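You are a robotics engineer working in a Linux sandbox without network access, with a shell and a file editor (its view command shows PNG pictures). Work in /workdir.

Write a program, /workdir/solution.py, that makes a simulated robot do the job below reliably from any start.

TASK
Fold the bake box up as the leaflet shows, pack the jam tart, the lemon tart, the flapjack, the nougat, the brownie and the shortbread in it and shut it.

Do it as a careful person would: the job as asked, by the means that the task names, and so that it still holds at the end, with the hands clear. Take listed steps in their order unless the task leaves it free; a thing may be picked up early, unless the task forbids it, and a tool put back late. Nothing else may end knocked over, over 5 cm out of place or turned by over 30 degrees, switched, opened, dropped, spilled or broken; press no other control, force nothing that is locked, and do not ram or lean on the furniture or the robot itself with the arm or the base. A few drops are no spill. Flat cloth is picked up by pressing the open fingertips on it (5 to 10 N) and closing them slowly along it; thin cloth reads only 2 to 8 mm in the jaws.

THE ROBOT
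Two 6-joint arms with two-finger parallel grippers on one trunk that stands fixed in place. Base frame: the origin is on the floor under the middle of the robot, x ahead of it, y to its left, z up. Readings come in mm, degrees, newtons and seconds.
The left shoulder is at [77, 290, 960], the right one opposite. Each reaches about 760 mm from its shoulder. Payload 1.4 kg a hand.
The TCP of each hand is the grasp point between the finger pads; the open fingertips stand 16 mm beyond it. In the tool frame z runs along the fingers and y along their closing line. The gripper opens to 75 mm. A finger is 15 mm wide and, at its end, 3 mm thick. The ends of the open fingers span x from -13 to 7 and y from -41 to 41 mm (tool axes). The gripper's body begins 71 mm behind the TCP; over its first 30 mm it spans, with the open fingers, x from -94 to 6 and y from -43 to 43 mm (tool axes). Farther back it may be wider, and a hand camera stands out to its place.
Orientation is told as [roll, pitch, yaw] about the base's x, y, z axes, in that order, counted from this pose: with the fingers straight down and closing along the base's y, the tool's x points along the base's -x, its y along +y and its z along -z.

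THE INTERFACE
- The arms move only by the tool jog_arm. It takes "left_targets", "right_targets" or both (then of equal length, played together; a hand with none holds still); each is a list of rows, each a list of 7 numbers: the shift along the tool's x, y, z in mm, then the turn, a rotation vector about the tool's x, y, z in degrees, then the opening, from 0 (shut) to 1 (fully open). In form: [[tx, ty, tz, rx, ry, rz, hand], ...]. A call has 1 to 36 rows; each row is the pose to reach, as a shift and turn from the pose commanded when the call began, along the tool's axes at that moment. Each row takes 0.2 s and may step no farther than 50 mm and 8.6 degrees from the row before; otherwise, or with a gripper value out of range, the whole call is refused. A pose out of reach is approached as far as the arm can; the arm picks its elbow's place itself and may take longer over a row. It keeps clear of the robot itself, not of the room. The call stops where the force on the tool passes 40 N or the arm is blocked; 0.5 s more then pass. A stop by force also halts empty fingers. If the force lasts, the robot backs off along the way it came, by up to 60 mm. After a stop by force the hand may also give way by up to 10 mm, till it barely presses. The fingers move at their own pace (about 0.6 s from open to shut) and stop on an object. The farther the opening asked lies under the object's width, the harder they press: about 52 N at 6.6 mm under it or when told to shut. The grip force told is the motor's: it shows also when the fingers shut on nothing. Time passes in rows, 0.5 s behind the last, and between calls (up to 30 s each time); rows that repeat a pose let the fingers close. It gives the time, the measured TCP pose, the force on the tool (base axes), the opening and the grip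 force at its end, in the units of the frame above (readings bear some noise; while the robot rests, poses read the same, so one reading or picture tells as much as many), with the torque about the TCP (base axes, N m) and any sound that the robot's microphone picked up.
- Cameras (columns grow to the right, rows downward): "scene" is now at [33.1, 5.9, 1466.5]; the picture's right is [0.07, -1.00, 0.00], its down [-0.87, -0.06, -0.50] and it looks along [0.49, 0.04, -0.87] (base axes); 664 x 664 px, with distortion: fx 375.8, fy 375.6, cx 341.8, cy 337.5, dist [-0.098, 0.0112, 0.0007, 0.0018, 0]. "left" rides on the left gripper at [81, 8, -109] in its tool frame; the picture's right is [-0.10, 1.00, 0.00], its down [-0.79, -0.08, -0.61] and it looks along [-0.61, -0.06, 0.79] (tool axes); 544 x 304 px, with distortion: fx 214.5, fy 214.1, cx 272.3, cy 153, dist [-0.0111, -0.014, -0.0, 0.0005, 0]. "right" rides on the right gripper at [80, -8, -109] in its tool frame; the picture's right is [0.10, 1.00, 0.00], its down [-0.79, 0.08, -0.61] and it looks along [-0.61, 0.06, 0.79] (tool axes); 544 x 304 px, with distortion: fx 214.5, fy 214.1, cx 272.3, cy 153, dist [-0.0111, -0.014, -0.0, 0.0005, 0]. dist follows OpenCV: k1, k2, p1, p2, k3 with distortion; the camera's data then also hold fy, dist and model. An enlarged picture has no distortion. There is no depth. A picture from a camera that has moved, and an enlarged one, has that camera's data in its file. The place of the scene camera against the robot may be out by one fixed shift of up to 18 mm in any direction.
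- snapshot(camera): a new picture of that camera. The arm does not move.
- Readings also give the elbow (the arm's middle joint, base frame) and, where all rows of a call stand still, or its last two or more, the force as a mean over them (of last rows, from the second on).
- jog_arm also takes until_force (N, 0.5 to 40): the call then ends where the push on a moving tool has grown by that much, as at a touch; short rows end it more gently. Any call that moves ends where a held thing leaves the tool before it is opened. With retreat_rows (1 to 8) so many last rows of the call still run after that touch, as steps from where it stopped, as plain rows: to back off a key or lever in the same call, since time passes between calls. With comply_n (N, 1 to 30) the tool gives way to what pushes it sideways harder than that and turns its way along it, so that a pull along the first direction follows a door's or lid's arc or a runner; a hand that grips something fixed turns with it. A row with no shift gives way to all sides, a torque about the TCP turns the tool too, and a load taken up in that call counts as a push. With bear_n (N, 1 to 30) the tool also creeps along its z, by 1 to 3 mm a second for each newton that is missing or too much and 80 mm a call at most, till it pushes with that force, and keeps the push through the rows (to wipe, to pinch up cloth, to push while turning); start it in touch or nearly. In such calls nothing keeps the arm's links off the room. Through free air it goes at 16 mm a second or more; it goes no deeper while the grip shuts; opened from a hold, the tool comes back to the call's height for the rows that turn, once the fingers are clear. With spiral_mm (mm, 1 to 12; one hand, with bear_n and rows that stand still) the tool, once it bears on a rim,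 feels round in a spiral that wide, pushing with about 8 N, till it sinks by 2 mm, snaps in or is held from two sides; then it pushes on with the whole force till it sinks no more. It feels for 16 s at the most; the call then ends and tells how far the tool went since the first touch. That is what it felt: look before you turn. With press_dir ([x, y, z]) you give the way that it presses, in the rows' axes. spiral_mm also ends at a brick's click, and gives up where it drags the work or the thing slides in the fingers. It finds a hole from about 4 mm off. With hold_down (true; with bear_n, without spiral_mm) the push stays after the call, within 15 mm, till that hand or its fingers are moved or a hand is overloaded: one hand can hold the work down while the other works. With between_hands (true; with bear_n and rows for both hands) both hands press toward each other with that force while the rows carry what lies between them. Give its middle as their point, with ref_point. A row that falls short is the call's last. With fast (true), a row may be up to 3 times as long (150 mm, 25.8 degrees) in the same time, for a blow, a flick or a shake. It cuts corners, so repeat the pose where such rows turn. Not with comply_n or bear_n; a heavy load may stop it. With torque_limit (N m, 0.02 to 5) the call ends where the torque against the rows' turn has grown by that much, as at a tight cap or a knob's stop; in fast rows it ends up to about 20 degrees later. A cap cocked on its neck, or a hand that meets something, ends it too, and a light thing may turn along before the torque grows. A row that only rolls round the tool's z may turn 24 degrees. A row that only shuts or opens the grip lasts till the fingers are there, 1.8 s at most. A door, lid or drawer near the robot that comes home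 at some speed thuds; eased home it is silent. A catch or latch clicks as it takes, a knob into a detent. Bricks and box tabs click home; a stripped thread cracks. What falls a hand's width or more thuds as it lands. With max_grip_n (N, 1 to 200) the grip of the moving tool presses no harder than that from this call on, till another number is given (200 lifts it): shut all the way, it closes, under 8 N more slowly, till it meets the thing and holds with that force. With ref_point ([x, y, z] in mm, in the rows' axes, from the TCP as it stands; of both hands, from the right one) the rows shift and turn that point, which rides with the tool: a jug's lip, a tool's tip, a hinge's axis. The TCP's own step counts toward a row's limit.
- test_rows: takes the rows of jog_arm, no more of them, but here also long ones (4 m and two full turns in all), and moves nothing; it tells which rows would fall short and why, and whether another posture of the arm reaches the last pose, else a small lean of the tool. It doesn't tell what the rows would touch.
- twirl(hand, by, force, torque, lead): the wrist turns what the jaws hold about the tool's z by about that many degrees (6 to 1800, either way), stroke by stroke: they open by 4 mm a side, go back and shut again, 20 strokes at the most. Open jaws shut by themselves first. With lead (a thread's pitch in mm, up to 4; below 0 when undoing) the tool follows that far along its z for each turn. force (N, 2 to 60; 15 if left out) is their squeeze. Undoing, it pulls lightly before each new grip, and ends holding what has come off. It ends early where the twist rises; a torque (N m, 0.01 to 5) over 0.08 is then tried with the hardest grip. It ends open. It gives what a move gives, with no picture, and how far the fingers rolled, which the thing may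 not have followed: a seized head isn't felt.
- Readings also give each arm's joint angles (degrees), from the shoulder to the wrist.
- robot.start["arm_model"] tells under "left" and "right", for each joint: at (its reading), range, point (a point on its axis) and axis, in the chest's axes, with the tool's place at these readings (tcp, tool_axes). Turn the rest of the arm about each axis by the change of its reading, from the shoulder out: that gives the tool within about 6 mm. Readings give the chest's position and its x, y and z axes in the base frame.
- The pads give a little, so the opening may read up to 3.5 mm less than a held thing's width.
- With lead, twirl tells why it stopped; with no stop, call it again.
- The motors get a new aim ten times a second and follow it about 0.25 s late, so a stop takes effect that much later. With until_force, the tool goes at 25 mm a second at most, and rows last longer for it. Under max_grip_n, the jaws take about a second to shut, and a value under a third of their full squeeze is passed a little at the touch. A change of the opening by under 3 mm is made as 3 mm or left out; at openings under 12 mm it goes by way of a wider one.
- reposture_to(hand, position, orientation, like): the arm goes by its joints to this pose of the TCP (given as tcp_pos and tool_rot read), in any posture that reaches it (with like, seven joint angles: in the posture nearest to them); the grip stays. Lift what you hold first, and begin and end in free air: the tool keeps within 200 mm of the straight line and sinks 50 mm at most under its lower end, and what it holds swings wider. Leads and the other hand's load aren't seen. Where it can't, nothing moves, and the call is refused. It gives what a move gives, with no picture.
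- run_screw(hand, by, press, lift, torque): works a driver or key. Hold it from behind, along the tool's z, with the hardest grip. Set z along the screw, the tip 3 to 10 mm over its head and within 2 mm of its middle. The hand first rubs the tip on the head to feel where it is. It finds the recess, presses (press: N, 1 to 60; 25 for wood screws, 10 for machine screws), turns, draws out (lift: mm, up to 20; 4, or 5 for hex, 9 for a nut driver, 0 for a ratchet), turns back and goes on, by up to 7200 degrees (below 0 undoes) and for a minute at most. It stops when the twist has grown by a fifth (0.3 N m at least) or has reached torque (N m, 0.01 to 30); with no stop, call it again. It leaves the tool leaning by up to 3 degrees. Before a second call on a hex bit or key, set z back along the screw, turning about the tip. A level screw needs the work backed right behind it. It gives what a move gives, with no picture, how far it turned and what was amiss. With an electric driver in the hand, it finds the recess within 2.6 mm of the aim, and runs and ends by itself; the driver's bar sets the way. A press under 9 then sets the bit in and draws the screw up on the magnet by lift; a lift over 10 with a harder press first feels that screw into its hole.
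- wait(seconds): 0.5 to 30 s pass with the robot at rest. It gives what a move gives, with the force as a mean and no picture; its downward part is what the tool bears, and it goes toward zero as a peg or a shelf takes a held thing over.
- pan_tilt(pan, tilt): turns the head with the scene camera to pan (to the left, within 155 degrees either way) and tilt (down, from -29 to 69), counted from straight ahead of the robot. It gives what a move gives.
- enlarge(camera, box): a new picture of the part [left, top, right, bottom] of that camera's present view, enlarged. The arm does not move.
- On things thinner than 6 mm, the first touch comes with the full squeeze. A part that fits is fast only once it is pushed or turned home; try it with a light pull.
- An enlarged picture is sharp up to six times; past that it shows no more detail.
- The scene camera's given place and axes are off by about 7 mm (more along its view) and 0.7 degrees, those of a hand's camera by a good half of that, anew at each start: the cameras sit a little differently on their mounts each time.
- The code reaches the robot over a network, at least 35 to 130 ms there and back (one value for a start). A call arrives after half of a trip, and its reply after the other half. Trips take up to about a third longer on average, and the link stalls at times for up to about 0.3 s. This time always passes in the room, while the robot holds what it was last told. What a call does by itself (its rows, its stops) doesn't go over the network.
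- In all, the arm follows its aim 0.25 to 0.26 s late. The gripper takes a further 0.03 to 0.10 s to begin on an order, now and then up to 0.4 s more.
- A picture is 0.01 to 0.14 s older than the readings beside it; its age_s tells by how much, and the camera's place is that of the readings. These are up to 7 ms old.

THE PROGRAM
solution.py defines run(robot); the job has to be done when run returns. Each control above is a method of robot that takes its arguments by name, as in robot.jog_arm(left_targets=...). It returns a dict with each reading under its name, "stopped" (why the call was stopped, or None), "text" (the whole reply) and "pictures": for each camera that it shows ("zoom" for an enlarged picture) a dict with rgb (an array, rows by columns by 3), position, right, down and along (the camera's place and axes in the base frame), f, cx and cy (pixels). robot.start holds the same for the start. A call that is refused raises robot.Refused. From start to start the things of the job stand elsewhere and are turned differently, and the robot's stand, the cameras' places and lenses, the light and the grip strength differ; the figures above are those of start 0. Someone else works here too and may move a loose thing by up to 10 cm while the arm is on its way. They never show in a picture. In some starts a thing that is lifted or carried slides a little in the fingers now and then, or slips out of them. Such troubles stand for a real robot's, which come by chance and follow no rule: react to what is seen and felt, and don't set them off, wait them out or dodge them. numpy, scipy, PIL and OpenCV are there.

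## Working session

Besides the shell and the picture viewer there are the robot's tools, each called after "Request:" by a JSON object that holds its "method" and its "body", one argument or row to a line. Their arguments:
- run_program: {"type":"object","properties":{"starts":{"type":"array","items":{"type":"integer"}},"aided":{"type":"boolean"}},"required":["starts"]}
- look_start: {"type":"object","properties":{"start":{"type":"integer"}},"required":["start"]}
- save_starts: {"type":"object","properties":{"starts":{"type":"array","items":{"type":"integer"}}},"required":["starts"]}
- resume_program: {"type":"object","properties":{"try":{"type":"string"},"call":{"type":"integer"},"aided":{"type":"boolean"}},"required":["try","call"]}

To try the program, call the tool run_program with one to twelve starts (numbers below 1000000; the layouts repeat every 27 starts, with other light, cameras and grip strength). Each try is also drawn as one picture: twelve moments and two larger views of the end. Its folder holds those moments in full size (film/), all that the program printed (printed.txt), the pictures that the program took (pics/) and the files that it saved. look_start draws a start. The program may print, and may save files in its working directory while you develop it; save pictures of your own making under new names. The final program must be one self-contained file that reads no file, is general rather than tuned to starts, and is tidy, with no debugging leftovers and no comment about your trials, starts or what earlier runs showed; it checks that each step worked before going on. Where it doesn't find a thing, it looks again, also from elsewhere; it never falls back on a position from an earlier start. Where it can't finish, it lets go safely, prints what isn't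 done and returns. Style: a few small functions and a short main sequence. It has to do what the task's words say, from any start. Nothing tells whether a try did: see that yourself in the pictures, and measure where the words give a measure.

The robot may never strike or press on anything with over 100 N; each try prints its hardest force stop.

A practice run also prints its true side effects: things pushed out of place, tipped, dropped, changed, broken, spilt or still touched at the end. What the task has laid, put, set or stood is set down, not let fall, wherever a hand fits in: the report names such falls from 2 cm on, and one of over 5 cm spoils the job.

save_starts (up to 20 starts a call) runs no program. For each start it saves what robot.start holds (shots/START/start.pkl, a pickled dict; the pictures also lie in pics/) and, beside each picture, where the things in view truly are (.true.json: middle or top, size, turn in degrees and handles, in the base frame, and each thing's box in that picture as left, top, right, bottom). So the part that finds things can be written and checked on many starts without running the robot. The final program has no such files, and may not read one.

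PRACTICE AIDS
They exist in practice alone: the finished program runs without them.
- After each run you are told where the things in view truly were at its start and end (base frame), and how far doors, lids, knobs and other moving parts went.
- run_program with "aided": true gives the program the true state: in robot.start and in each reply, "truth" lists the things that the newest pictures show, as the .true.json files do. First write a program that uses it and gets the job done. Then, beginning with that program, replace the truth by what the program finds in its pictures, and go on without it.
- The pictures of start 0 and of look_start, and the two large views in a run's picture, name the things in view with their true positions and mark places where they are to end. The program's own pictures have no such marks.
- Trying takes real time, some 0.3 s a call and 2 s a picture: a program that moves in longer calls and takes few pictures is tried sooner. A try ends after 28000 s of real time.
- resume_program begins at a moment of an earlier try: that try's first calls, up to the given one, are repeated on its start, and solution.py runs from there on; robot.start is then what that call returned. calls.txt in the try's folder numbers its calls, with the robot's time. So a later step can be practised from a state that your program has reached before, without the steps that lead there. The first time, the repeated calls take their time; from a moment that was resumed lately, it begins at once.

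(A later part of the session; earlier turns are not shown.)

View /workdir/runs/098_start335/film.png

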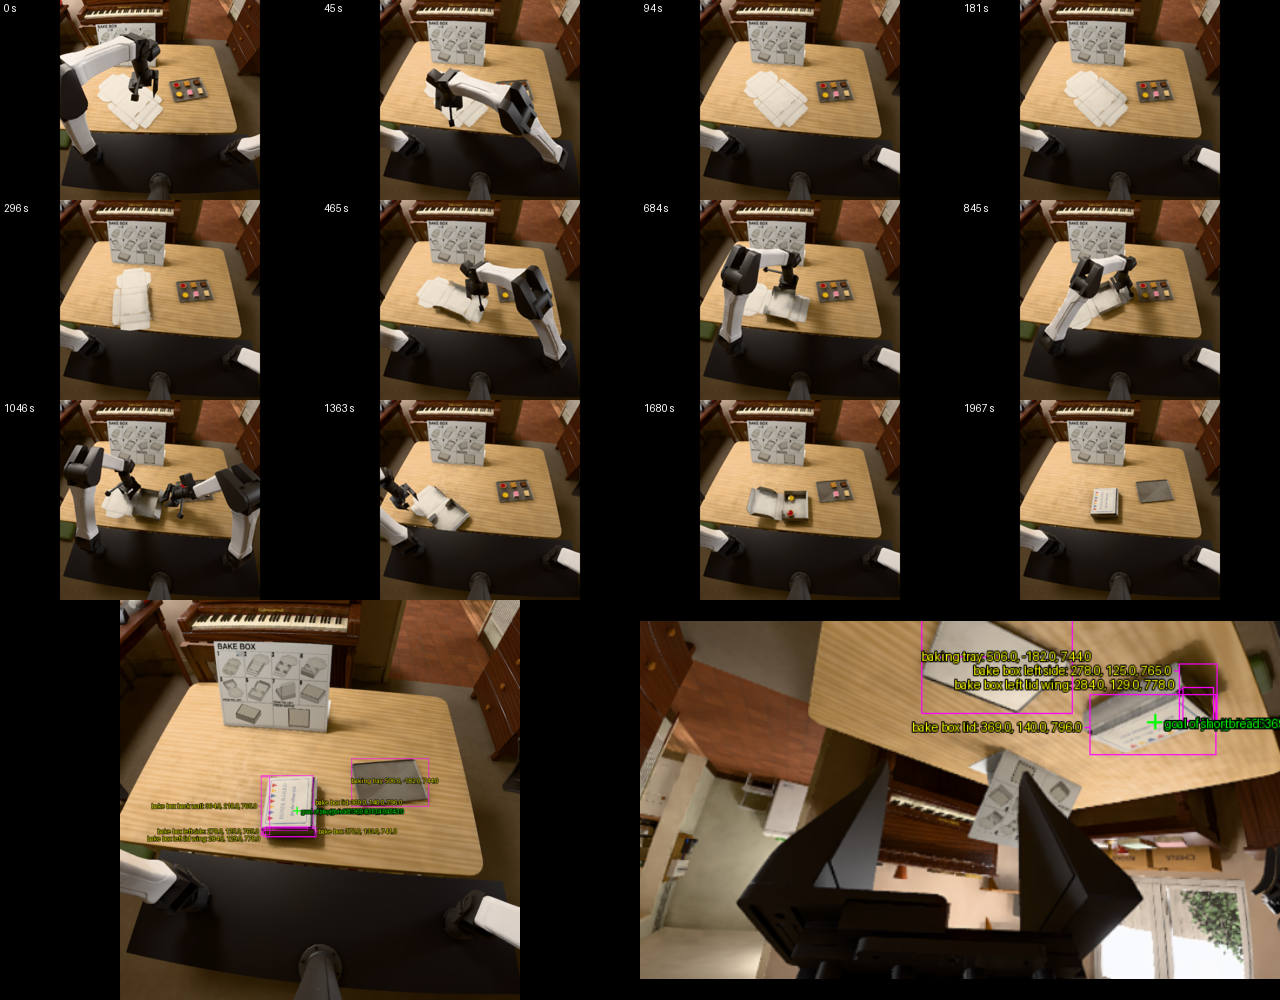

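View /workdir/my/v.jpg

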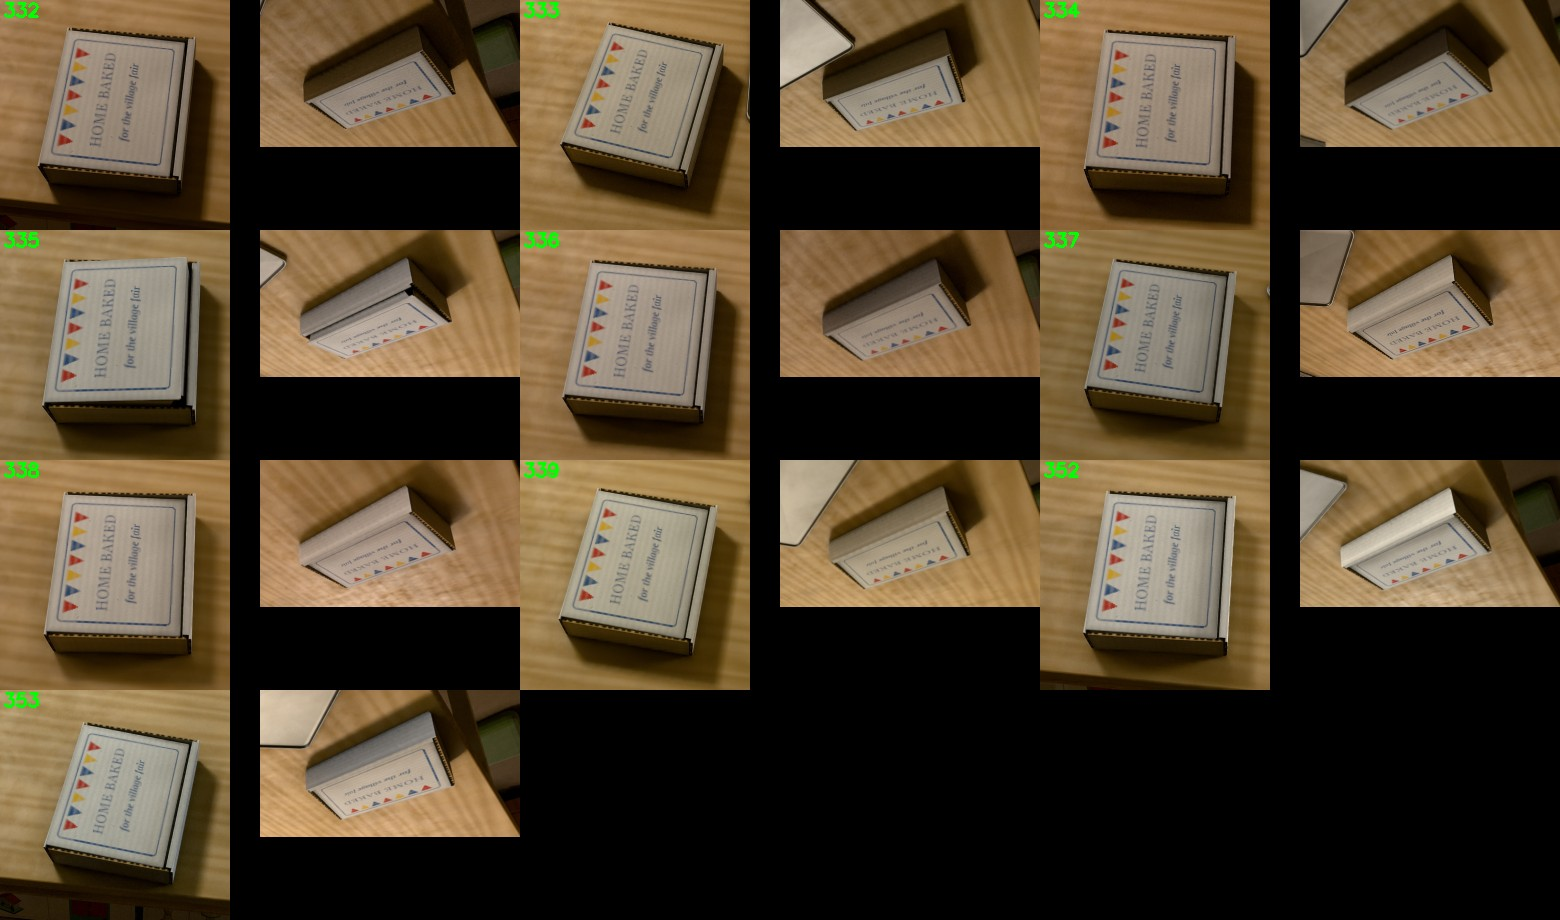

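```bash
cd /workdir && python3 - <<'E'
import cv2,numpy as np
d='runs/098_start335/pics/'
n='784_right 794_zoom 801_zoom 802_zoom 805_right 815_zoom 822_zoom 823_zoom 826_right 836_zoom 843_zoom 844_zoom 847_right 857_zoom 864_zoom 866_zoom 873_zoom 877_zoom 911_zoom 913_zoom'.split()
T=[]
for k in n:
    im=cv2.imread(d+k+'.png'); s=min(400/im.shape[1],330/im.shape[0]); im=cv2.resize(im,None,fx=s,fy=s)
    t=np.zeros((330,400,3),np.uint8); t[:im.shape[0],:im.shape[1]]=im[:330,:400]; cv2.putText(t,k,(2,16),0,.6,(0,255,0),2); T.append(t)
cv2.imwrite('my/w.jpg',np.vstack([np.hstack(T[i:i+4]) for i in range(0,20,4)]))
E
cat src/f_pack.py src/g_shut.py src/c_seefood.py
```

```text
PAD, PLAY = np.array([-3, 0, 11.0]), 20


def pick_pose(name, spot, twist, lean):
    """The open jaws round a pastry that lies at the spot."""
    length, width, height = FOOD[name][:3]
    return Pose(spot[:3] + height / 2 * UP, aim(spot[3] + twist, lean, 0), PLAY + (length if twist % 180 else width), tool_point=PAD)


def best_pick(job, hand, name, liked=15, facing=None):
    """How well this hand can take the pastry, and in which style."""
    things = np.vstack([job.box.balls()] + [[*(spot[:3] + 9 * UP), 21] for n, spot in job.food.items() if n != name])
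    options = []
    for twist, lean in itertools.product(range(0, 360, 15 if 'tart' in name else 90), range(-20, 46, 5)):
        pose = pick_pose(name, job.food[name], twist, lean)
        cost = 0.3 * abs(lean - liked) + (FOOD[name].length + PLAY - pose.gap) + 2 * max(0, 6 - room_round(pose, things))
        cost += 0 if facing is None else 0.2 * np.linalg.norm(spin_of(facing.T @ pose.R))
        options.append((min(reach(hand, [pose, pose.shifted(50 * UP)]), 20) - cost, (twist, lean)))
    return max(options)


def in_box(box, spot):
    """A spot's coordinates (u, v) on the box's base, or None where it lies outside."""
    R, t = box.frame('base')
    place = ((spot[:3] - t) @ R)[:2]
    return place if np.all(np.abs(place) < [88, 74]) else None


def free_slot(job, name):
    """The pastry's own slot, or the nearest free place where another pastry has come to lie on it."""
    places = np.array([FOOD[name].slot, *itertools.product(range(-54, 55, 6), range(-36, 37, 6))])
    room = cdist(places, [*job.packed.values(), (999, 999)]).min(1)
    return places[np.argmax(np.minimum(room, 46) - 0.03 * np.linalg.norm(places - places[0], axis=1))]


def slot_pose(box, name, slot, twist, lean, gap):
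    return Pose(box.at(*slot, CARD + FOOD[name].height / 2), aim(box.place[2] + twist, lean, 0), gap, tool_point=PAD)


def slot_work(box, name, slot, hand, liked):
    """The ways to set a pastry down, at best with the lean that it was taken with."""
    def keys(box, *style):
        return [slot_pose(box, name, slot, *style, FOOD[name].length + 6).shifted(height * UP) for height in (0, 62)]
    styles = {(twist, lean): 0.5 * abs(lean - liked) for twist in range(0, 360, 90) for lean in range(-5, 41, 5)}
    return Work(box, keys, styles, (), hands=[hand])


def close_lightly(arms, hand, pose, lag):
    """Shuts the jaws with the least force from the pastry's size on. They go by jerks, so a firm grip is held where it is."""
    size = pose.gap - PLAY
    for force in (1, 1.5, 2):
        arms.follow(hand, [pose, pose], 3, lag)
        for pose.gap, most in ((size + 0.5, 200), (0, force)):
            arms.move(hand, [pose], max_grip_n=most)
        note('  took it - - %.1f' % (size - arms.gap(hand)), hand)
        if arms.gap(hand) < size - 13:
            break
        firm = arms.gap(hand) < size - 4 or arms.reply[hand + '_finger_force'] > 2.8
        if firm:
            pose.gap = arms.gap(hand)
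            arms.move(hand, [pose], max_grip_n=200)
        if firm or arms.gap(hand) < size - 1.4:
            return pose.shifted(0 * UP)
        pose = pose.shifted(2 * UP, size + 10)
    raise Trouble('the fingers do not close on the pastry')


def pick_up(job, hand, name, lean):
    """Looks at a pastry from above, feels for what it stands on and takes it in a light grip. Gives the pose and its lean."""
    arms = job.arms
    above = pick_pose(name, job.food[name], *best_pick(job, hand, name, lean)[1]).shifted(50 * UP, 75)
    arms.travel(hand, above)
    sight = job.look_at_food(hand, name)
    style = best_pick(job, hand, name, lean, above.R)[1]
    pose = pick_pose(name, job.food[name], *style)
    lag = arms.follow(hand, [pose.shifted(35 * UP), pose.shifted(22 * UP)], 3)
    arms.follow(hand, [pose.shifted(-11 * UP)], 3, lag)
    higher = np.clip(arms.pose(hand).p[2] - pose.p[2] + 5, -6, 14)
    note('  felt %.1f' % higher)
    return close_lightly(arms, hand, pose.shifted(higher * sight / max(sight[2], 0.35) - UP), lag), style[1]


def set_down(arms, hand, pose):
    """Lowers a pastry and opens the fingers just as it lands."""
    lag = arms.follow(hand, [pose.shifted(height * UP) for height in (55, 30, 14)], 3)
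    way = [pose.shifted(0 * UP)] + [pose.shifted(0 * UP, arms.gap(hand) + 10)] * 4
    way[0].extra = way[1].extra = lag
    note('  put', hand)
    arms.laden = False
    arms.move(hand, way[:1] + way, 7)
    arms.move(hand, [way[1].shifted(60 * UP)], 7, max_grip_n=200)


def best_carrier(job, name, slot):
    """The work at the slot for the hand that best reaches the pastry."""
    options = []
    for hand in HANDS:
        score, (_, lean) = best_pick(job, hand, name)
        work = slot_work(job.box, name, slot, hand, lean)
        options += [(score + 0.1 * plan_here(work, job.box, job.table)[0], hand, work)] * int(score > -15)
    note('picks %s' % [(round(o[0]), o[1]) for o in options])
    if not options:
        raise Trouble(f'no hand reaches the {name}')
    return max(options)[2]


def carry(job, name, slot):
    """Carries a pastry to its slot, just over the walls. If the box is not ready for it, it is put back."""
    arms = job.arms
    hand, style = job.stage(best_carrier(job, name, slot))
    taken, lean = pick_up(job, hand, name, style[1])
    arms.laden, goal = True, slot_pose(job.box, name, slot, *style, taken.gap)
    try:
        arms.travel(hand, goal.shifted(70 * UP), 80)
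        job.check_box()
        set_down(arms, hand, goal.shifted(0.2 * abs(lean - style[1]) * UP))
    except Trouble:
        if arms.laden:
            arms.travel(hand, taken.shifted(70 * UP), 80)
            set_down(arms, hand, taken)
        raise
    finally:
        arms.laden = False


def pack(job, name):
    """Puts a pastry in the box, unless it lies there, and sees to it that it has not stayed behind."""
    slot = in_box(job.box, job.find_food(name)[name])
    if slot is None:
        slot = free_slot(job, name)
        carry(job, name, slot)
        job.food[name] = np.r_[job.box.at(*slot), 0]
        now = job.find_food().get(name)
        if now is not None and in_box(job.box, now) is None:
            raise Trouble(f'the {name} has not come along')
    job.packed[name] = slot


def lift_pose(box, angles, sign, lean, along, gap=26, pull=0):
    """The jaws astride the lid flap, pulling along the lid, with the back wall, the lid and the flap at these angles."""
    box = box.but(dict(zip(('back wall', 'lid', 'lid flap'), angles)))
    R, t = box.frame('lid flap')
    return Pose(t + R @ [along, 281, 0], R @ turn(UP, lean) @ np.column_stack([sign * X, sign * UP, -Y]), gap, pull * box.frame('lid')[0][:, 1])


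def lift_approach(box, style):
    """The jaws come down the lid flap as it rests, and narrow once its edge is between them."""
    start = lift_pose(box, (box.angles['back wall'], box.angles['lid'], max(box.angles['lid flap'], 58)), *style)
    return [start.shifted(-away * start.R[:, 2], gap) for away, gap in ((45, 46), (14, 42), (0, 26))]


def lift_work(box):
    def keys(box, *style):
        return [*lift_approach(box, style)[::2], lift_pose(box, (30, 0, 66), *style), lift_pose(box, (60, 0, 66), *style)]
    return Work(box, keys, jaw_styles((-35, 0, 35)), family('lid'), pin_work(box, {(u, v): (5 - v) / 25 for v in (5, -20) for u in (0, -35, 35)}))


def raise_back(job):
    """Takes the lid by its flap and lifts it taut, so that the back wall stays partly up."""
    if job.box.angles['back wall'] >= 16:
        return
    if job.box.angles['back wall'] + job.box.angles['lid'] < 5:
        fold_flap(job, 'lid flap', 40)
    hand, style = job.stage(lift_work(job.box), 'lid flap')
    way, rest = lift_approach(job.box, style), (job.box.angles['back wall'], job.box.angles['lid'])
    job.hover(hand, way[0])
    job.arms.move(hand, way[:1] + way + [way[-1].shifted(0 * UP, 1)] * 5, 12, max_grip_n=15)
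    note('  pinched', hand)
    if not 1.5 < job.arms.gap(hand) < 6:
        raise Trouble('the lid flap is not in the fingers')
    job.creases_at_work = 'back wall', 'lid'
    job.arms.follow(hand, [lift_pose(job.box, (*angles, 66), *style, 1, 4) for angles in np.linspace(rest, (60, 0), 7)], 3)
    job.arms.wait(4)
    note('  lifted', hand)
    way = [lift_pose(job.box, (wall, 0, 60), *style, gap) for wall, gap in [(42, 1), (24, 1)] + [(24, 30)] * 3]
    job.arms.move(hand, way + [way[-1].shifted(-45 * way[-1].R[:, 2])], 14)
    job.suppose('back wall', 24)
    job.survey()
    job.expect('back wall', 16)


def lid_pose(jaws, lid, gap=72, force=0):
    """The inner finger holds the lid at this angle, and the outer one is behind the back wall."""
    along = np.interp(lid, [0, 55, 66, 90], [122, 60, 53, 48])
    tip = 50 * Y + along * polar(Y, X, lid)
    return jaws(*tip[:2], -30, gap, ((130 / along + force) * polar(X, Y, min(lid + 15, 80)))[:2])


def swing_way(box, jaws):
    """The inner finger pushes the lid's end until the back wall stands. Then it wipes down the lid, so that the box does not tip."""
    way, lid = [], min(box.angles['lid'], 40)
    rest = min(box.angles['back wall'], 85 - lid)
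    for wall, back, below in [(rest, 45, 28), *np.linspace((rest, 10, 28), (85 - lid, 5, 22), 10)]:
        tip = 47.2 * polar(-X, Y, wall) + 143.3 * polar(-X, Y, wall + lid) - [back, below, 0]
        way.append(jaws(tip[0], max(tip[1], 12), -30, np.clip(2 * tip[1] - 20, 6, 72)))
    return way + [lid_pose(jaws, lid) for lid in np.linspace(5, 55, 11)]


def shut_work(box):
    def rear_keys(box, *style):
        jaws = Jaws(box, 'back wall', *style)
        return swing_way(box, jaws)[::5] + [lid_pose(jaws, 90)]

    def front_keys(box, *style):
        jaws = Jaws(box, 'front wall', *style)
        return [jaws(-68, 0, -30, 72, (0, 12), finger=1), jaws(14, 56, -10, 72), jaws(25, 95, -22, 72)]
    return Work(box, rear_keys, jaw_styles((-20, 0, 20)), PANELS, Work(box, front_keys, jaw_styles((-20, 0, 20)), PANELS))


def shut(job):
    """One hand swings the lid over and holds it; the other props the box, then bends the lid flap in and presses the lid home."""
    arms = job.arms
    raise_back(job)
    rear, style, front_style = job.plan(shut_work(job.box), 'back wall', 'lid')
    front = other(rear)
    ahead = Jaws(job.box, 'front wall', *front_style)
    job.hover(front, ahead(-80, 16, -30, 72, finger=1))
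    behind = Jaws(job.box, 'back wall', *style)
    arms.follow(front, [ahead(-80, 16, -30, 72, finger=1), ahead(-68, 10, -30, 72, finger=1)], 2)
    arms.move(front, [ahead(-68, 0, -30, 72, (0, force), finger=1) for force in (0, 12)], 10)
    arms.travel(rear, swing_way(job.box, behind)[0], job.box.height() + 70)
    arms.move(rear, swing_way(job.box, behind), 10)
    zoom(job, 'swung')
    arms.move(front, [ahead(-68, 0, -30, 72, finger=1), ahead(-30, 50, -26, 72), ahead(-36, 57, -10, 72)], 10)
    lag = arms.follow(rear, [lid_pose(behind, lid, gap) for lid, gap in ((58, 72), (62, 72), (65, 64), (65, 58))], 4)
    zoom(job, 'held')
    tuck = [ahead(inward, 57, -10, 72, (force, 0)) for inward, force in ((-20, 0), (-10, 1), (0, 2), (9, 3), (14, 3), (14, 3))]
    arms.follow(front, tuck, 4)
    zoom(job, 'tucked')
    lag = arms.follow(rear, [lid_pose(behind, lid, 58, 2) for lid in (69, 73)], 12, lag)
    note('  half')
    arms.move(front, [tuck[3]], 4)
    arms.follow(rear, [lid_pose(behind, lid, 58, 2) for lid in (77, 81, 83, 83)], 12, lag)
    zoom(job, 'lowered')
    arms.move(front, [ahead(-15, 60, -14, 72), ahead(-15, 100, -22, 72), ahead(22, 100, -22, 72)], 12)
    zoom(job, 'out')
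    arms.move(front, [ahead(22, 50, -22, 72, (0, force)) for force in (3, 3, 8, 8, 16, 16, 16)], 8)
    arms.wait(20)
    arms.move(rear, [lid_pose(behind, 90, 72).shifted(height * UP) for height in (10, 50)], 10)
    arms.move(front, [ahead(22, 50, -22, 72), ahead(22, 100, -22, 72)], 8)
    job.box = job.box.but({name: 90 for name in family('back wall') + EARS})
    job.survey()
    zoom(job, 'end')
    job.expect('lid', 175 - job.box.angles['back wall'])


class Pastry(NamedTuple):
    length: float
    width: float
    height: float
    colour: tuple
    slot: tuple


FOOD = {'jam tart': Pastry(42, 41, 17, (159, 4, 20), (-52, 29)), 'lemon tart': Pastry(42, 41, 17, (231, 189, 13), (52, 29)),
        'flapjack': Pastry(42, 36, 18, (182, 125, 34), (-52, -27)), 'nougat': Pastry(40, 30, 20, (226, 136, 148), (0, 30)),
        'brownie': Pastry(38, 38, 20, (94, 52, 19), (52, -27)), 'shortbread': Pastry(44, 28, 17, (219, 186, 120), (1, -26))}
TRAY, WOOD = TABLE + 4, np.array([201, 162, 106])


def balanced(view):
    """The view with its colours as logarithms, in the light in which the table's wood has its usual colour."""
    view, colours = copy.copy(view), view.colours(level_grid((450, 0, TABLE), 350, 10)[14:-14])
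    warm = np.vstack([colours[colours[..., 0] > 1.25 * colours[..., 2] + 9], WOOD])
    light = np.percentile(warm[warm[:, 0] > 0.6 * np.percentile(warm[:, 0], 93)], 58, axis=0) / WOOD
    view.rgb = np.log(view.rgb / light + 40).astype('f4')
    return view


def unlikeness(shades, name):
    """How far these shades are from a pastry's colour; red against green tells most. The tarts' fillings may shine."""
    tones, offs = np.array([[0.23, 1, 0], [0.23, -1, 1], [0.23, 0, -1]]), []
    for shine in (-10, 0, 25, 55) if 'tart' in name else [0]:
        own = np.log(np.clip(np.add(FOOD[name].colour, shine), 0, 255) + 40) @ tones
        offs.append(np.linalg.norm((shades @ tones - own) / ([1, 0.13, 1.1] + np.abs(own) * [0, 1.1, 1.1]), axis=-1))
    return np.min(offs, 0)


def find_food(view, allowed, before, known):
    """The spots of the pastries in sight, beside the known ones. Each is a lone patch with its colour and outline,
    most likely where it was before."""
    view, grid, fits, spots = balanced(view), level_grid((450, 0, TRAY + 18), 450, 3), [], dict(known)
    shades = view.colours(grid)
    smooth = cv2.blur(shades, (5, 5)) + 0 * view.sample(view.project(grid))[..., None]
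    steps = [np.roll(smooth, np.rint(11 * polar(X, Y, angle)[:2]).astype(int), (0, 1)) for angle in range(0, 360, 15)] - smooth
    apart = np.nan_to_num(np.sort(np.sum(steps * unit(np.nansum(steps, 0) + 1e-6), -1), 0)[[3, 13]].min(0), nan=-1)
    for name in sorted(FOOD.keys() - known):
        scores = np.minimum(2 * apart, 0.35 + 0.1 * apart) - cv2.blur(unlikeness(shades, name), (7, 7)) - 9 * (allowed(grid[..., :2]) < 0)
        for _ in range(4):
            near = grid.reshape(-1, 3)[scores.argmax()]
            scores[np.linalg.norm(grid - near, axis=2) < 30] = -9
            score, spot = fit_pastry(view, name, near, 12)
            if name in before:
                score += np.interp(np.linalg.norm((spot - before[name])[:2]), [10, 30, 120, 160], [0.1, 0, 0, -0.1])
            fits.append((score, spot, name))
    for score, spot, name in sorted(fits, key=lambda fit: -fit[0]):
        if score > 0 and name not in spots and all(np.linalg.norm((spot - taken)[:2]) > 28 for taken in spots.values()):
            spots[name] = spot
    return spots


def fit_pastry(view, name, near, span):
    """The spot (x, y, z of its foot, yaw) at which a pastry's outline fits the view best, after a score that is above 0 if it is there."""
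    length, width, height = FOOD[name][:3]
    foot, round_ = np.array([*near[:2], TRAY]), 'tart' in name
    corners = np.array([width / 2 * polar(X, Y, angle) for angle in range(0, 360, 45)] if round_
                       else list(itertools.product((-length / 2, length / 2), (-width / 2, width / 2), [0])))
    shifts, fits = level_grid(0, span, 1.5).reshape(-1, 1, 3), []
    unlike = unlikeness(view.colours(level_grid(foot + height * UP, 8, 4).reshape(-1, 3) + shifts), name).mean(1)
    far = 0.006 * np.maximum(0, np.linalg.norm(shifts[:, 0], axis=1) - 15)
    for yaw in range(0, 1 if round_ else 180, 5):
        low = foot + corners @ turn(UP, yaw).T
        high = view.eye + (low + height * UP - view.eye) * (view.eye[2] - TRAY) / (view.eye[2] - TRAY - height)
        outline = np.vstack([low, high])[ConvexHull(np.vstack([low, high])[:, :2]).vertices]
        runs = np.repeat(np.roll(outline, -1, 0) - outline, 5, 0)
        points = np.repeat(outline, 5, 0) + runs * np.tile(np.arange(0.1, 1, 0.2), len(outline))[:, None] + shifts
        inner, outer = (view.colours(points + k * unit(np.cross(runs, UP))) for k in (-2, 2))
        contrasts = np.sqrt(np.minimum(np.linalg.norm(inner - outer, axis=2), 0.8))
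        scores = np.average(contrasts, 1, np.linalg.norm(runs, axis=1)) - 0.3 * unlike - far
        turned = 0.3 * np.sum(np.sin(np.radians(yaw - near[3:])) ** 2)
        fits.append((scores.max() - unlike[scores.argmax()] - turned - 0.25, *(foot + shifts[scores.argmax(), 0]), yaw))
    return max(fits)[0], np.array(max(fits)[1:])
```

View /workdir/my/w.jpg

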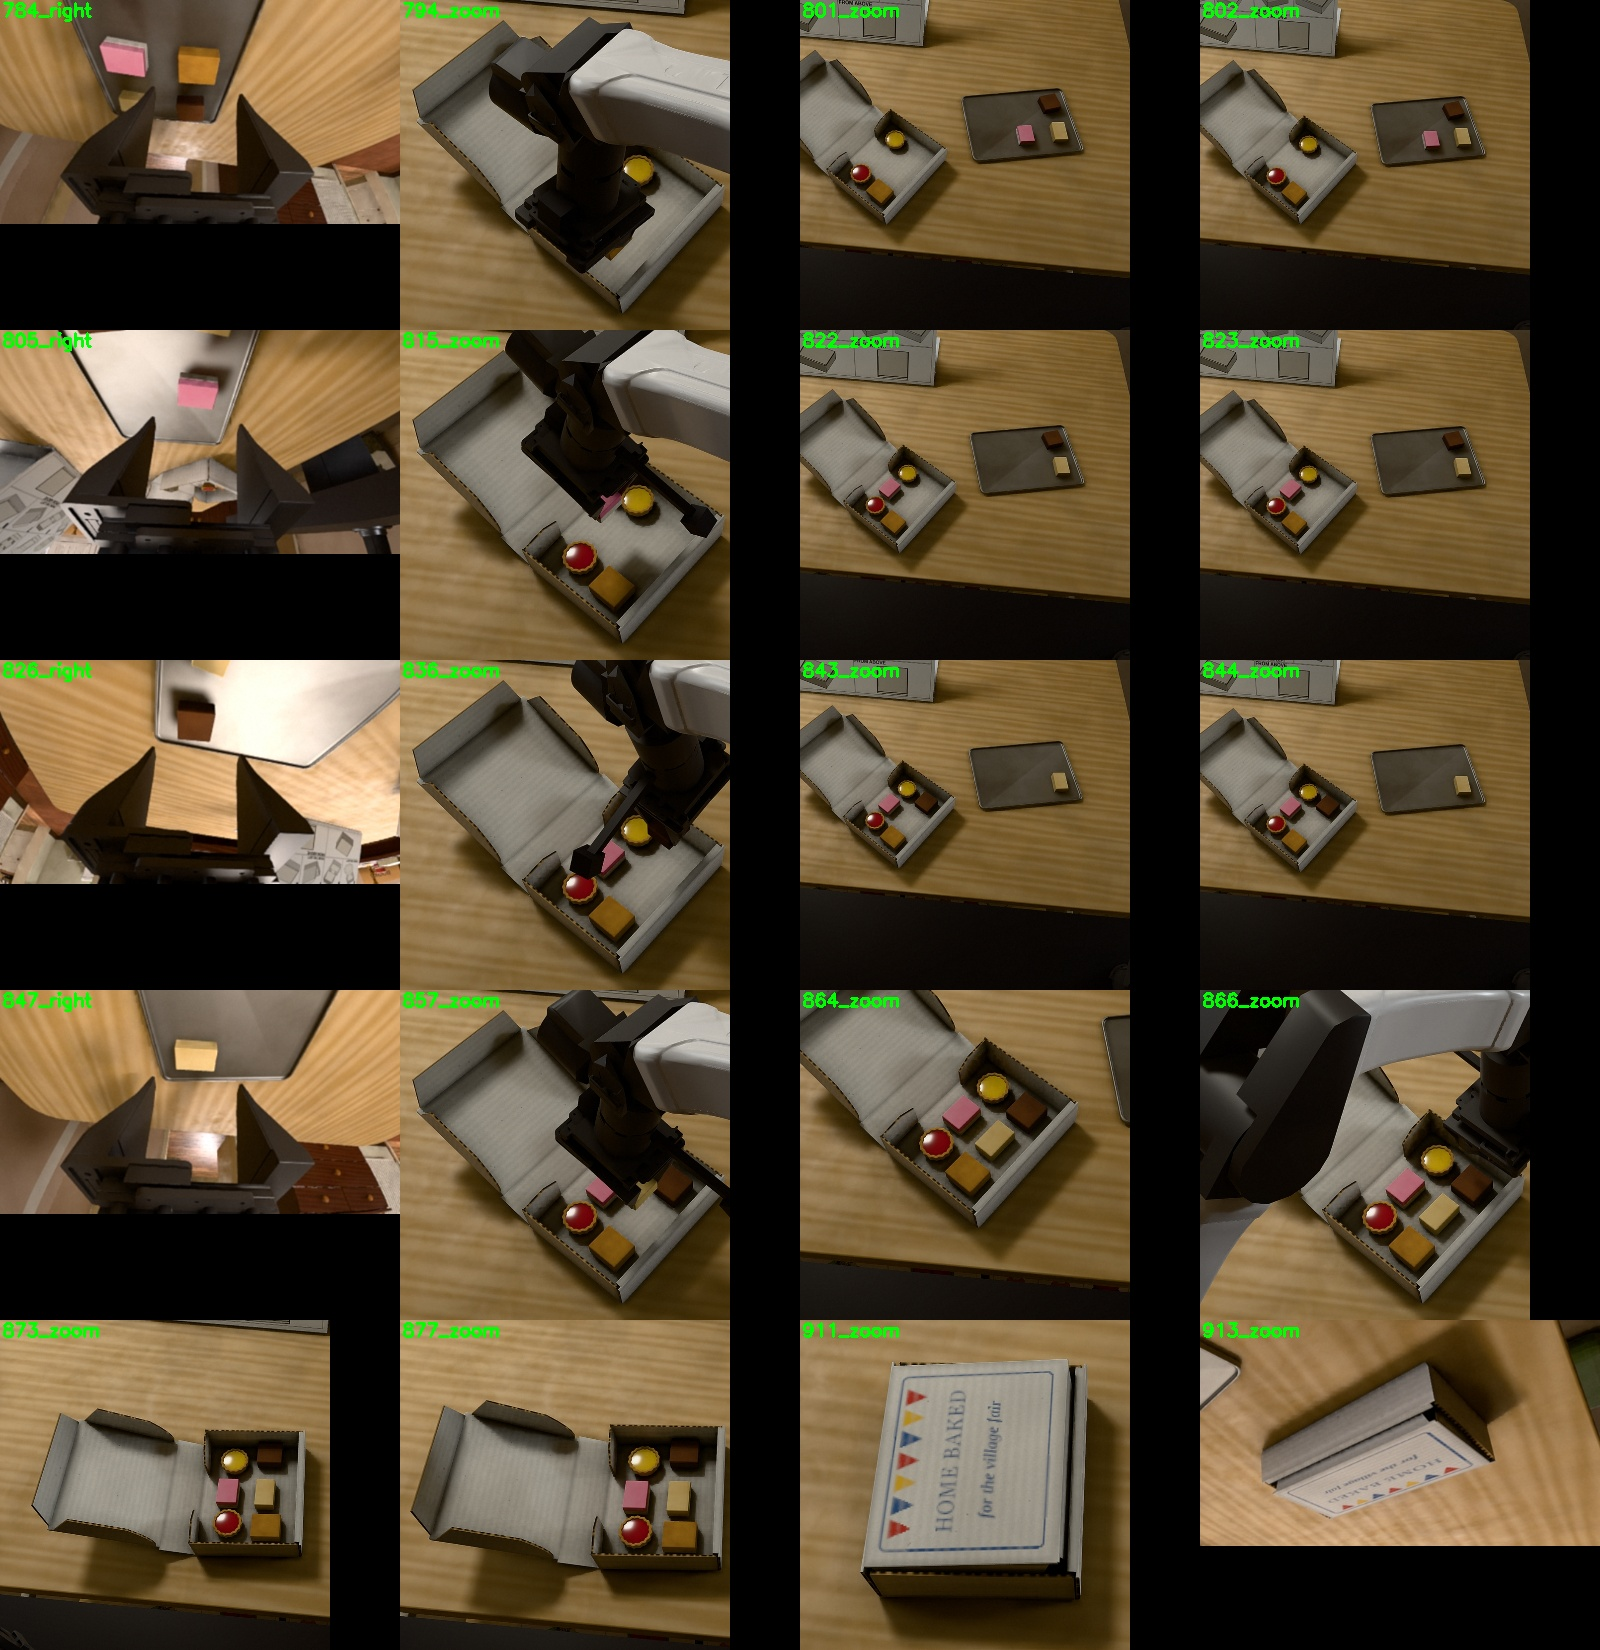

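```bash
cd /workdir && cat src/b_box.py src/c_view.py; sed -n 1,140p src/h_job.py
```

```text
def mirrored(points):
    return points + [(-u, v) for u, v in points[::-1]]


def die_line():
    """The panels of the flat blank (u to its right, v toward its lid): parent, point on the crease, way out, outline."""
    panels = {
        'base': (None, (0, 0), (0, 0), mirrored([(91.5, -76.5), (91.5, 76.5)])),
        'front wall': ('base', (0, -76.5), (0, -1), mirrored([(91.5, -123.7), (91.5, -76.5)])),
        'wall top': ('front wall', (0, -123.7), (0, -1), mirrored([(87.5, -130.4), (87.5, -123.7)])),
        'inner wall': ('wall top', (0, -130.4), (0, -1),
                       mirrored([(32, -174.3), (35, -177.5), (64, -177.5), (67, -174.3), (85, -174.3), (87.5, -130.4)])),
        'back wall': ('base', (0, 76.5), (0, 1), mirrored([(91.5, 76.5), (91.5, 123.7)])),
        'lid': ('back wall', (0, 123.7), (0, 1), mirrored([(88, 123.7), (88, 267)])),
        'lid flap': ('lid', (0, 267), (0, 1), mirrored([(81, 267), (72, 305)]))}
    for side, s in (('left', -1), ('right', 1)):
        for name, parent, at, out, outline in (
                ('side', 'base', (91.5, 0), (1, 0), [(91.5, -73.3), (138.7, -73.3), (138.7, 73.3), (91.5, 73.3)]),
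                ('front ear', side + ' side', (115.7, -73.3), (0, -1),
                 [(94.5, -132), (126, -132), (137, -111), (137, -73.3), (94.5, -73.3)]),
                ('back ear', side + ' side', (115.7, 73.3), (0, 1),
                 [(94.5, 73.3), (137, 73.3), (137, 107), (127, 126.5), (94.5, 126.5)]),
                ('lid wing', 'lid', (88, 207), (1, 0),
                 [(88, 128), (95, 130), (103, 135), (115, 151), (126, 172), (126, 245), (88, 260)])):
            panels[side + ' ' + name] = (parent, (s * at[0], at[1]), (s * out[0], out[1]), [(s * u, v) for u, v in outline[::s]])
    return {name: (parent, np.array([*at, 0.0]), np.array([*out, 0.0]), np.array(outline, float))
            for name, (parent, at, out, outline) in panels.items()}


PANELS = die_line()
SIDES, EARS, WINGS = ([name for name in PANELS if name.endswith(kind)] for kind in ('side', 'ear', 'wing'))


class Box:
    """The blank's place (x, y, yaw) on the table and the angle of each crease."""

    def __init__(self, place, angles=None):
        self.place = np.array(place, float)
        self.angles = {name: 0.0 for name in PANELS} | (angles or {})
        self.frames = {'base': (turn(UP, self.place[2]), np.array([*self.place[:2], TABLE + CARD / 2]))}

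    def but(self, angles=None, place=None):
        return Box(self.place if place is None else place, self.angles | (angles or {}))

    def frame(self, name):
        if name not in self.frames:
            parent, at, out, _ = PANELS[name]
            (R, t), fold = self.frame(parent), turn((out[1], -out[0], 0), self.angles[name])
            self.frames[name] = R @ fold, t + R @ (at - fold @ at)
        return self.frames[name]

    def at(self, u, v, height=0.0):
        """The point so high over the table at these coordinates of the base."""
        R, t = self.frame('base')
        return t + R @ [u, v, height - CARD / 2]

    def crease(self, name):
        """A crease's middle, the way its flap points when unfolded, and the way it folds."""
        parent, at, out, _ = PANELS[name]
        R, t = self.frame(parent)
        return t + R @ at, R @ out, R[:, 2]

    def bend(self, name):
        """A flap's angle; the two creases of the wall top count as one."""
        return self.angles[name] + (self.angles['inner wall'] if name == 'wall top' else 0)

    def loose(self):
        """The creases that do not keep their angle exactly: the folded ones, and the ears on a folded side."""
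        folded = {name for name in PANELS if abs(self.bend(name)) > 4}
        return [name for name in PANELS if name in folded or PANELS[name][0] in folded & {*SIDES, 'wall top'}]

    def balls(self, without=()):
        """Small balls along all edges that stand up from the table."""
        points = [[0, 0, 0]]
        for name in PANELS.keys() - set(without):
            R, t = self.frame(name)
            points += [p for p in rim(name, 10) @ R.T + t if p[2] > TABLE + 10]
        return np.c_[points, np.full(len(points), 1.5)]

    def height(self):
        return self.footprint()[:, 2].max() - TABLE

    def footprint(self, names=PANELS):
        """Points along the panels' edges."""
        return np.vstack([rim(name, 40) @ self.frame(name)[0].T + self.frame(name)[1] for name in names])


def rim(name, step):
    corners = np.c_[PANELS[name][3], np.zeros(len(PANELS[name][3]))]
    return np.vstack([np.linspace(a, b, 1 + int(np.linalg.norm(a - b) / step), endpoint=False)
                      for a, b in zip(corners, np.roll(corners, 1, 0))])


def family(name):
    """A panel and all that hangs on it."""
    return [name] + [n for child in PANELS if PANELS[child][0] == name for n in family(child)]


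CAMERAS = ('scene',) + HANDS
SLACK = np.r_[20, 20, 6, 0, 0, 1, 0.1, 0.1, 0, np.tile([2.5, 2.5, 2.5, 0.3, 0.3, 0.3], 2)]
BOARD = [level_grid((x, y, 880), 55, 55) for x in (5, 115) for y in range(-385, 386, 110)]


def mounted(view, mount):
    return view.moved(mount[:3], spun(mount[3:]), view.eye)


def match_camera(view, blank):
    """Fits a view to the blank, allowing for a camera that points some degrees off."""
    turned = [mounted(view, np.r_[0, 0, 0, spin @ view.axes]) for spin in level_grid(0, 4, 0.4).reshape(-1, 3)]
    turned.sort(key=lambda option: -support([option], blank, reach=3).sum())
    fits = [match([option], blank, (10, 10, 2, 0, 0, 8, 0.7, 0.7, 0), (), 24, 4) for option in turned[:3]]
    return max(fits, key=lambda fit: agreement(*fit))


class Cameras:
    """Takes pictures. It knows how far each camera sits off its given place, and how to trim that while the arms are parked."""

    def __init__(self, arms):
        self.arms, self.robot, self.parked = arms, arms.robot, {}
        self.mounts, self.trims = ({camera: np.zeros(6) for camera in CAMERAS} for _ in range(2))

    def placed(self, camera, picture):
        """The view in a picture, without what the arms hide."""
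        view = View(picture)
        if camera in HANDS:
            (p, R), pose = self.arms.read(camera), self.arms.pose(camera)
            view.in_tool = view.moved(-p, R.T, p)
            view.eye, view.axes = (getattr(mounted(view.in_tool, self.mounts[camera]).moved(pose.p, pose.R), key) for key in ('eye', 'axes'))
        view.blank_out(sum((arm_parts(hand, self.arms.pose(hand))[:3 if hand == camera else None] for hand in HANDS), BOARD))
        return view

    def whole(self, camera):
        self.arms.wait(0.5)
        return self.placed(camera, self.robot.snapshot(camera=camera)['pictures'][camera])

    def enlarged(self, camera, points):
        """The view of these points from the head or a parked hand."""
        pixels, size = self.parked[camera].project(points), np.array(self.parked[camera].white.shape[::-1])
        corner = np.clip(pixels.min(0) - 5, 0, size - 60)
        frame = np.r_[corner, np.clip(pixels.max(0) + 5, corner + 50, size - 1)].astype(int).tolist()
        return mounted(self.placed(camera, self.robot.enlarge(camera=camera, box=frame)['pictures']['zoom']), self.trims[camera])

    def watch(self, box, cameras=CAMERAS):
        """Enlarged views of the box."""
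        self.arms.wait(0.5)
        points = np.vstack([box.footprint() + 30 * way for way in (X, -X, Y, -Y, UP)])
        return [self.enlarged(camera, points) for camera in cameras]

    def align(self, blank):
        """Trims the parked cameras until they show the blank at its true place."""
        for camera in CAMERAS:
            self.parked[camera], self.trims[camera] = self.whole(camera), np.zeros(6)
            view, = self.watch(blank, [camera])
            (seen,), there = match_camera(view, blank)
            keep('align', [view], blank, [seen], there, ())
            if agreement([seen], there) < 0.7:
                raise Trouble('the blank has been moved')
            seen = seen.along_with(there, blank)
            self.trims[camera] = np.r_[seen.eye - view.eye, spin_of(seen.axes.T @ view.axes)]
            self.parked[camera] = mounted(self.parked[camera], self.trims[camera])


def overviews(hand, box):
    """Varied poses from which a hand's camera has the whole blank in view."""
    idle = arm_balls(other(hand), [PARKED[other(hand)]])
    for roll, lean, v in ((-75, 0, 100), (-20, 20, 20), (25, -10, 100), (80, 10, 20)):
        target, options = box.at(0, v), []
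        azimuth = np.degrees(np.arctan2(*(target - SHOULDER[hand])[1::-1]))
        for tilt, far, share in itertools.product(range(-30, 41, 10), range(300, 520, 40), (1, 0.6, 0.2)):
            pose = Pose(target, aim(azimuth, tilt, share * roll), 75, tool_point=[80 - 0.61 * far, 0, 0.79 * far - 109]).shifted(0 * UP)
            room = min(reach(hand, [pose]), pose.hull()[:, 2].min() - TABLE - 60, 600 - pose.hull()[:, 0].max(),
                       clearance(arm_balls(hand, [pose]), idle) - 60, 14)
            options.append((5 * room - far / 10 - 0.3 * abs(tilt - lean) + 20 * share, pose))
        yield max(options, key=lambda option: option[0])[1]


APEXES = np.array([[5, -39.2, 16], [5, 39.2, 16]])


def fingertips(views):
    """Where the open fingers end in a hand's pictures: they alone are dark in all of them."""
    light = np.max([view.rgb[..., 0] for view in views], 0)
    tips = []
    for corner in views[0].in_tool.project(APEXES).astype(int) - 32:
        patch = cv2.resize(light[corner[1]:, corner[0]:][:64, :64], None, fx=4, fy=4)
        rows, columns = np.nonzero(patch < (np.percentile(patch, 2) + np.median(patch)) / 2)
        tips.append(corner + np.array([columns[rows < rows.min() + 6].mean(), rows.min() - 2]) / 4 - 0.375)
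    return np.array(tips)


def sightings(cameras, box):
    """Views of the blank from several poses of each hand, with the hand and its joints' readings."""
    for hand in HANDS:
        for pose in overviews(hand, box):
            cameras.arms.travel(hand, pose)
            yield cameras.whole(hand), hand, cameras.arms.joints(hand) - cameras.arms.zero[hand]
        cameras.arms.park(hand)


def calibration(sights, box):
    """The blank at its true place, and for each hand the joints' zero errors and the camera's mount."""
    tips = {hand: fingertips([view for view, h, _ in sights if h == hand]) for hand in HANDS}
    spread = np.r_[15, 15, 1, np.tile([1.2, 1.5, 1.5, 2.5, 2, 2.5, 6, 6, 6, 0.4, 0.4, 0.4], 2)]

    def unpacked(x):
        return box.but(place=box.place + x[:3]), dict(zip(HANDS, x[3:].reshape(2, 2, 6)))

    def expected(errors, view, hand, joints):
        return mounted(view.in_tool, errors[hand][1]).moved(*forward(hand, joints + errors[hand][0]))

    def misfit(x):
        (blank, errors), terms = unpacked(x), [x / spread]
        for sight, seen, there in fits:
            told, true = expected(errors, *sight), seen.along_with(there, blank)
            terms += [(true.eye - told.eye + 100 * (true.axes[2] - told.axes[2])) / 2, spin_of(true.axes.T @ told.axes) / 0.5]
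        return np.concatenate(terms + [(mounted(view.in_tool, errors[h][1]).project(APEXES) - tips[h]).ravel() / 1.4 for view, h, _ in sights])
    x, fits = np.zeros(27), []
    for span in (72, 54, 24):
        x = least_squares(misfit, x, x_scale=spread, loss='cauchy', f_scale=3).x
        (blank, errors), fits = unpacked(x), []
        for sight in sights:
            view = expected(errors, *sight)
            view.white = sight[0].white
            seen, there = match([view], blank, np.array([30, 30, 6, 0, 0, 20, 4, 4, 0]) * span / 72, (), span, span / 6)
            fits += [(sight, *seen, there)] * int(agreement(seen, there) > 0.78)
    if min(sum(sight[1] == hand for sight, _, _ in fits) for hand in HANDS) < 2:
        raise Trouble('a hand camera does not see the blank')
    x = least_squares(misfit, x, x_scale=spread, loss='cauchy', f_scale=3).x
    note('cal %s rms %.2f' % (len(fits), np.sqrt(np.mean(misfit(x)[27:] ** 2))))
    return unpacked(x)


TRIES = 5


class Job:
    """The robot, what it knows of the box, the table and the pastries, and the hand that holds the box down."""

    def __init__(self, robot):
        self.robot, self.arms = robot, Arms(robot)
        self.cameras = Cameras(self.arms)
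        self.box = self.table = self.held = None
        self.food, self.packed, self.creases_at_work, self.locked = {}, {}, (), []
        self.styles, self.failed = [], []

    def survey(self):
        """Parks the arms and measures the box's place and its creases with all three cameras."""
        self.clear(*HANDS)
        for box, *spans in ((self.box,), (self.box, 132, 38), (self.box.but(place=(430, 150, 0)), 264, 180)):
            if spans:
                box = match([self.cameras.enlarged('scene', self.table.grid[self.table.top > 0])], box, SLACK[:9], (), *spans)[1]
            views = self.cameras.watch(box)
            seen, box = match(views, box, SLACK, self.creases_at_work, 36, 8)
            if agreement(seen, box) > 0.65:
                doubted = [name for name in box.loose() if name not in self.locked and agreement(seen, box, [name]) < 0.45]
                seen, box = match_creases(seen, box, SLACK, doubted[:2])
                keep('survey', views, self.box, seen, box, [*self.creases_at_work, *doubted])
                self.box = box.but(dict.fromkeys(self.locked, 90))
                return
            keep('survey', views, self.box, seen, box, self.creases_at_work)
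        raise Trouble('the box is not to be seen')

    def suppose(self, name, angle):
        """Tells the next survey at which angle a crease should be now."""
        self.box = self.box.but({name: self.box.angles[name] + angle - self.box.bend(name)})

    def expect(self, name, least):
        if self.box.bend(name) < least:
            raise Trouble(f'the {name} does not stay folded')

    def find_food(self, *names):
        """The spots of the pastries in sight. Where the head does not see the named ones, it looks farther, and then the hands do."""
        self.clear(*HANDS)
        packed = {name: np.r_[self.box.at(*slot), 0] for name, slot in self.packed.items()}
        near = np.vstack([level_grid(spot[:3], 125, 125) for spot in [*self.food.values(), self.box.at(0, 0)]])
        for camera, grid in [('scene', near)] * bool(self.food) + [(camera, level_grid((450, 0, TABLE), 400, 200)) for camera in CAMERAS]:
            view = self.cameras.enlarged(camera, grid.reshape(-1, 3))
            found = find_food(view, self.table.on_top, self.food, packed)
            keep('food', view, found, self.food)
            if set(names) <= set(found):
                self.food |= found
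                return found
        raise Trouble(f'the {names[0]} is not to be seen')

    def look_at_food(self, hand, name):
        """Finds a pastry anew from the hand above it, and gives the way from there to the camera."""
        view, was = balanced(self.cameras.whole(hand)), self.food[name]
        score, spot = fit_pastry(view, name, fit_pastry(view, name, was, 39)[1], 9)
        keep('food', view, {name: spot}, was)
        if score < -0.08 or np.abs(spot - was)[:2].max() > 36:
            raise Trouble(f'the {name} is not where it was')
        self.food = {n: there + (spot - was) * [1, 1, 0, 0] for n, there in self.food.items()} | {name: spot}
        return unit(view.eye - spot[:3] - 10 * UP)

    def hover(self, hand, pose):
        """Brings a hand to rest straight above the pose, clear of the box, and checks that the box is still there."""
        self.arms.travel(hand, pose.shifted(max(20, TABLE + 68 - pose.point[2]) * UP), self.box.height() + 50)
        self.check_box()

    def check_box(self):
        view = self.cameras.enlarged('scene', self.box.footprint())
        keep('check', [view], self.box, agreement([view], self.box, reach=5))
        if support([view], self.box, reach=5).sum() < -25:
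            raise Trouble('the box is not where it was')

    def hold(self, hand, style):
        pin = pin_pose(self.box, *style)
        self.hover(hand, pin)
        self.held = hand, pin
        self.arms.move(hand, [pin.shifted(height * UP) for height in (8, 4, 0, -3)] + [pin], 12)

    def clear(self, *hands):
        """Takes these hands off the box and out of the way; the one that holds it goes last."""
        holder, pin = self.held or (None, None)
        self.arms.park(*(hand for hand in hands if hand != holder))
        if holder in hands:
            self.held = None
            self.arms.move(holder, [pin.shifted(0 * UP), pin.shifted(30 * UP)], 12)
            self.arms.park(holder)

    def slide(self, shift, hand, style):
        """Slides and turns the box by so much (x, y, yaw)."""
        keys = slide_work(self.box).keys
        way = [keys(self.box.but(place=on), *style) for on in np.linspace(self.box.place, self.box.place + shift, 12)]
        self.hover(hand, way[0][0])
        self.arms.move(hand, way[0][:1] * 3 + way[0][1:] * 6, 12, max_grip_n=15)
        if style[0] in SIDES and not 1 < self.arms.gap(hand) < 6:
            raise Trouble('the fingers do not close on the side wall')
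        self.arms.move(hand, [poses[1] for poses in way + way[-1:]], 12)
        note('  slid', hand)
        self.box, last = self.box.but(place=self.box.place + shift), way[-1][0].shifted(0 * UP)
        self.arms.move(hand, [last] * 3 + [last.shifted(55 * UP)], 14)
        self.survey()

    def plan(self, work, *creases):
        """A good plan for the work on these creases. Where that needs it, the box is slid to a better place first."""
        self.clear(*HANDS)
        work.shun(self.failed)
        self.creases_at_work, plan = (), plan_here(work, self.box, self.table)
        for _ in range(6):
            score, move = plan_move(work, self.box, self.table) if plan[0] < 14 else (plan[0], None)
            if score < max(plan[0] + 4, -6):
                break
            note('plan %.0f -> %.0f %s' % (plan[0], score, move))
            self.slide(*move)
            plan = plan_here(work, self.box, self.table)
        note('plan %.0f %s %s %s' % plan)
        if plan[0] < -6:
            raise Trouble('no hand reaches the box there')
        self.creases_at_work, self.styles = creases, plan[2:]
        return plan[1:]

    def stage(self, work, *creases):
        """Plans the work, and has the other hand pin the box where the work asks for that."""
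        hand, style, pin = self.plan(work, *creases)
        if work.helper:
            self.hold(other(hand), pin)
        return hand, style

    def let_go(self):
        for hand in HANDS:
            self.arms.move(hand, [self.arms.pose(hand).shifted(0 * UP, min(75, self.arms.gap(hand) + 16))] * 3)
        self.clear(*HANDS)

    def do(self, step, *details):
        """Takes a step. After trouble the hands let go, the box is looked at afresh and the step is taken again.
        Styles that keep ending in trouble give way to others."""
        self.failed = []
        for again in range(TRIES):
            try:
```

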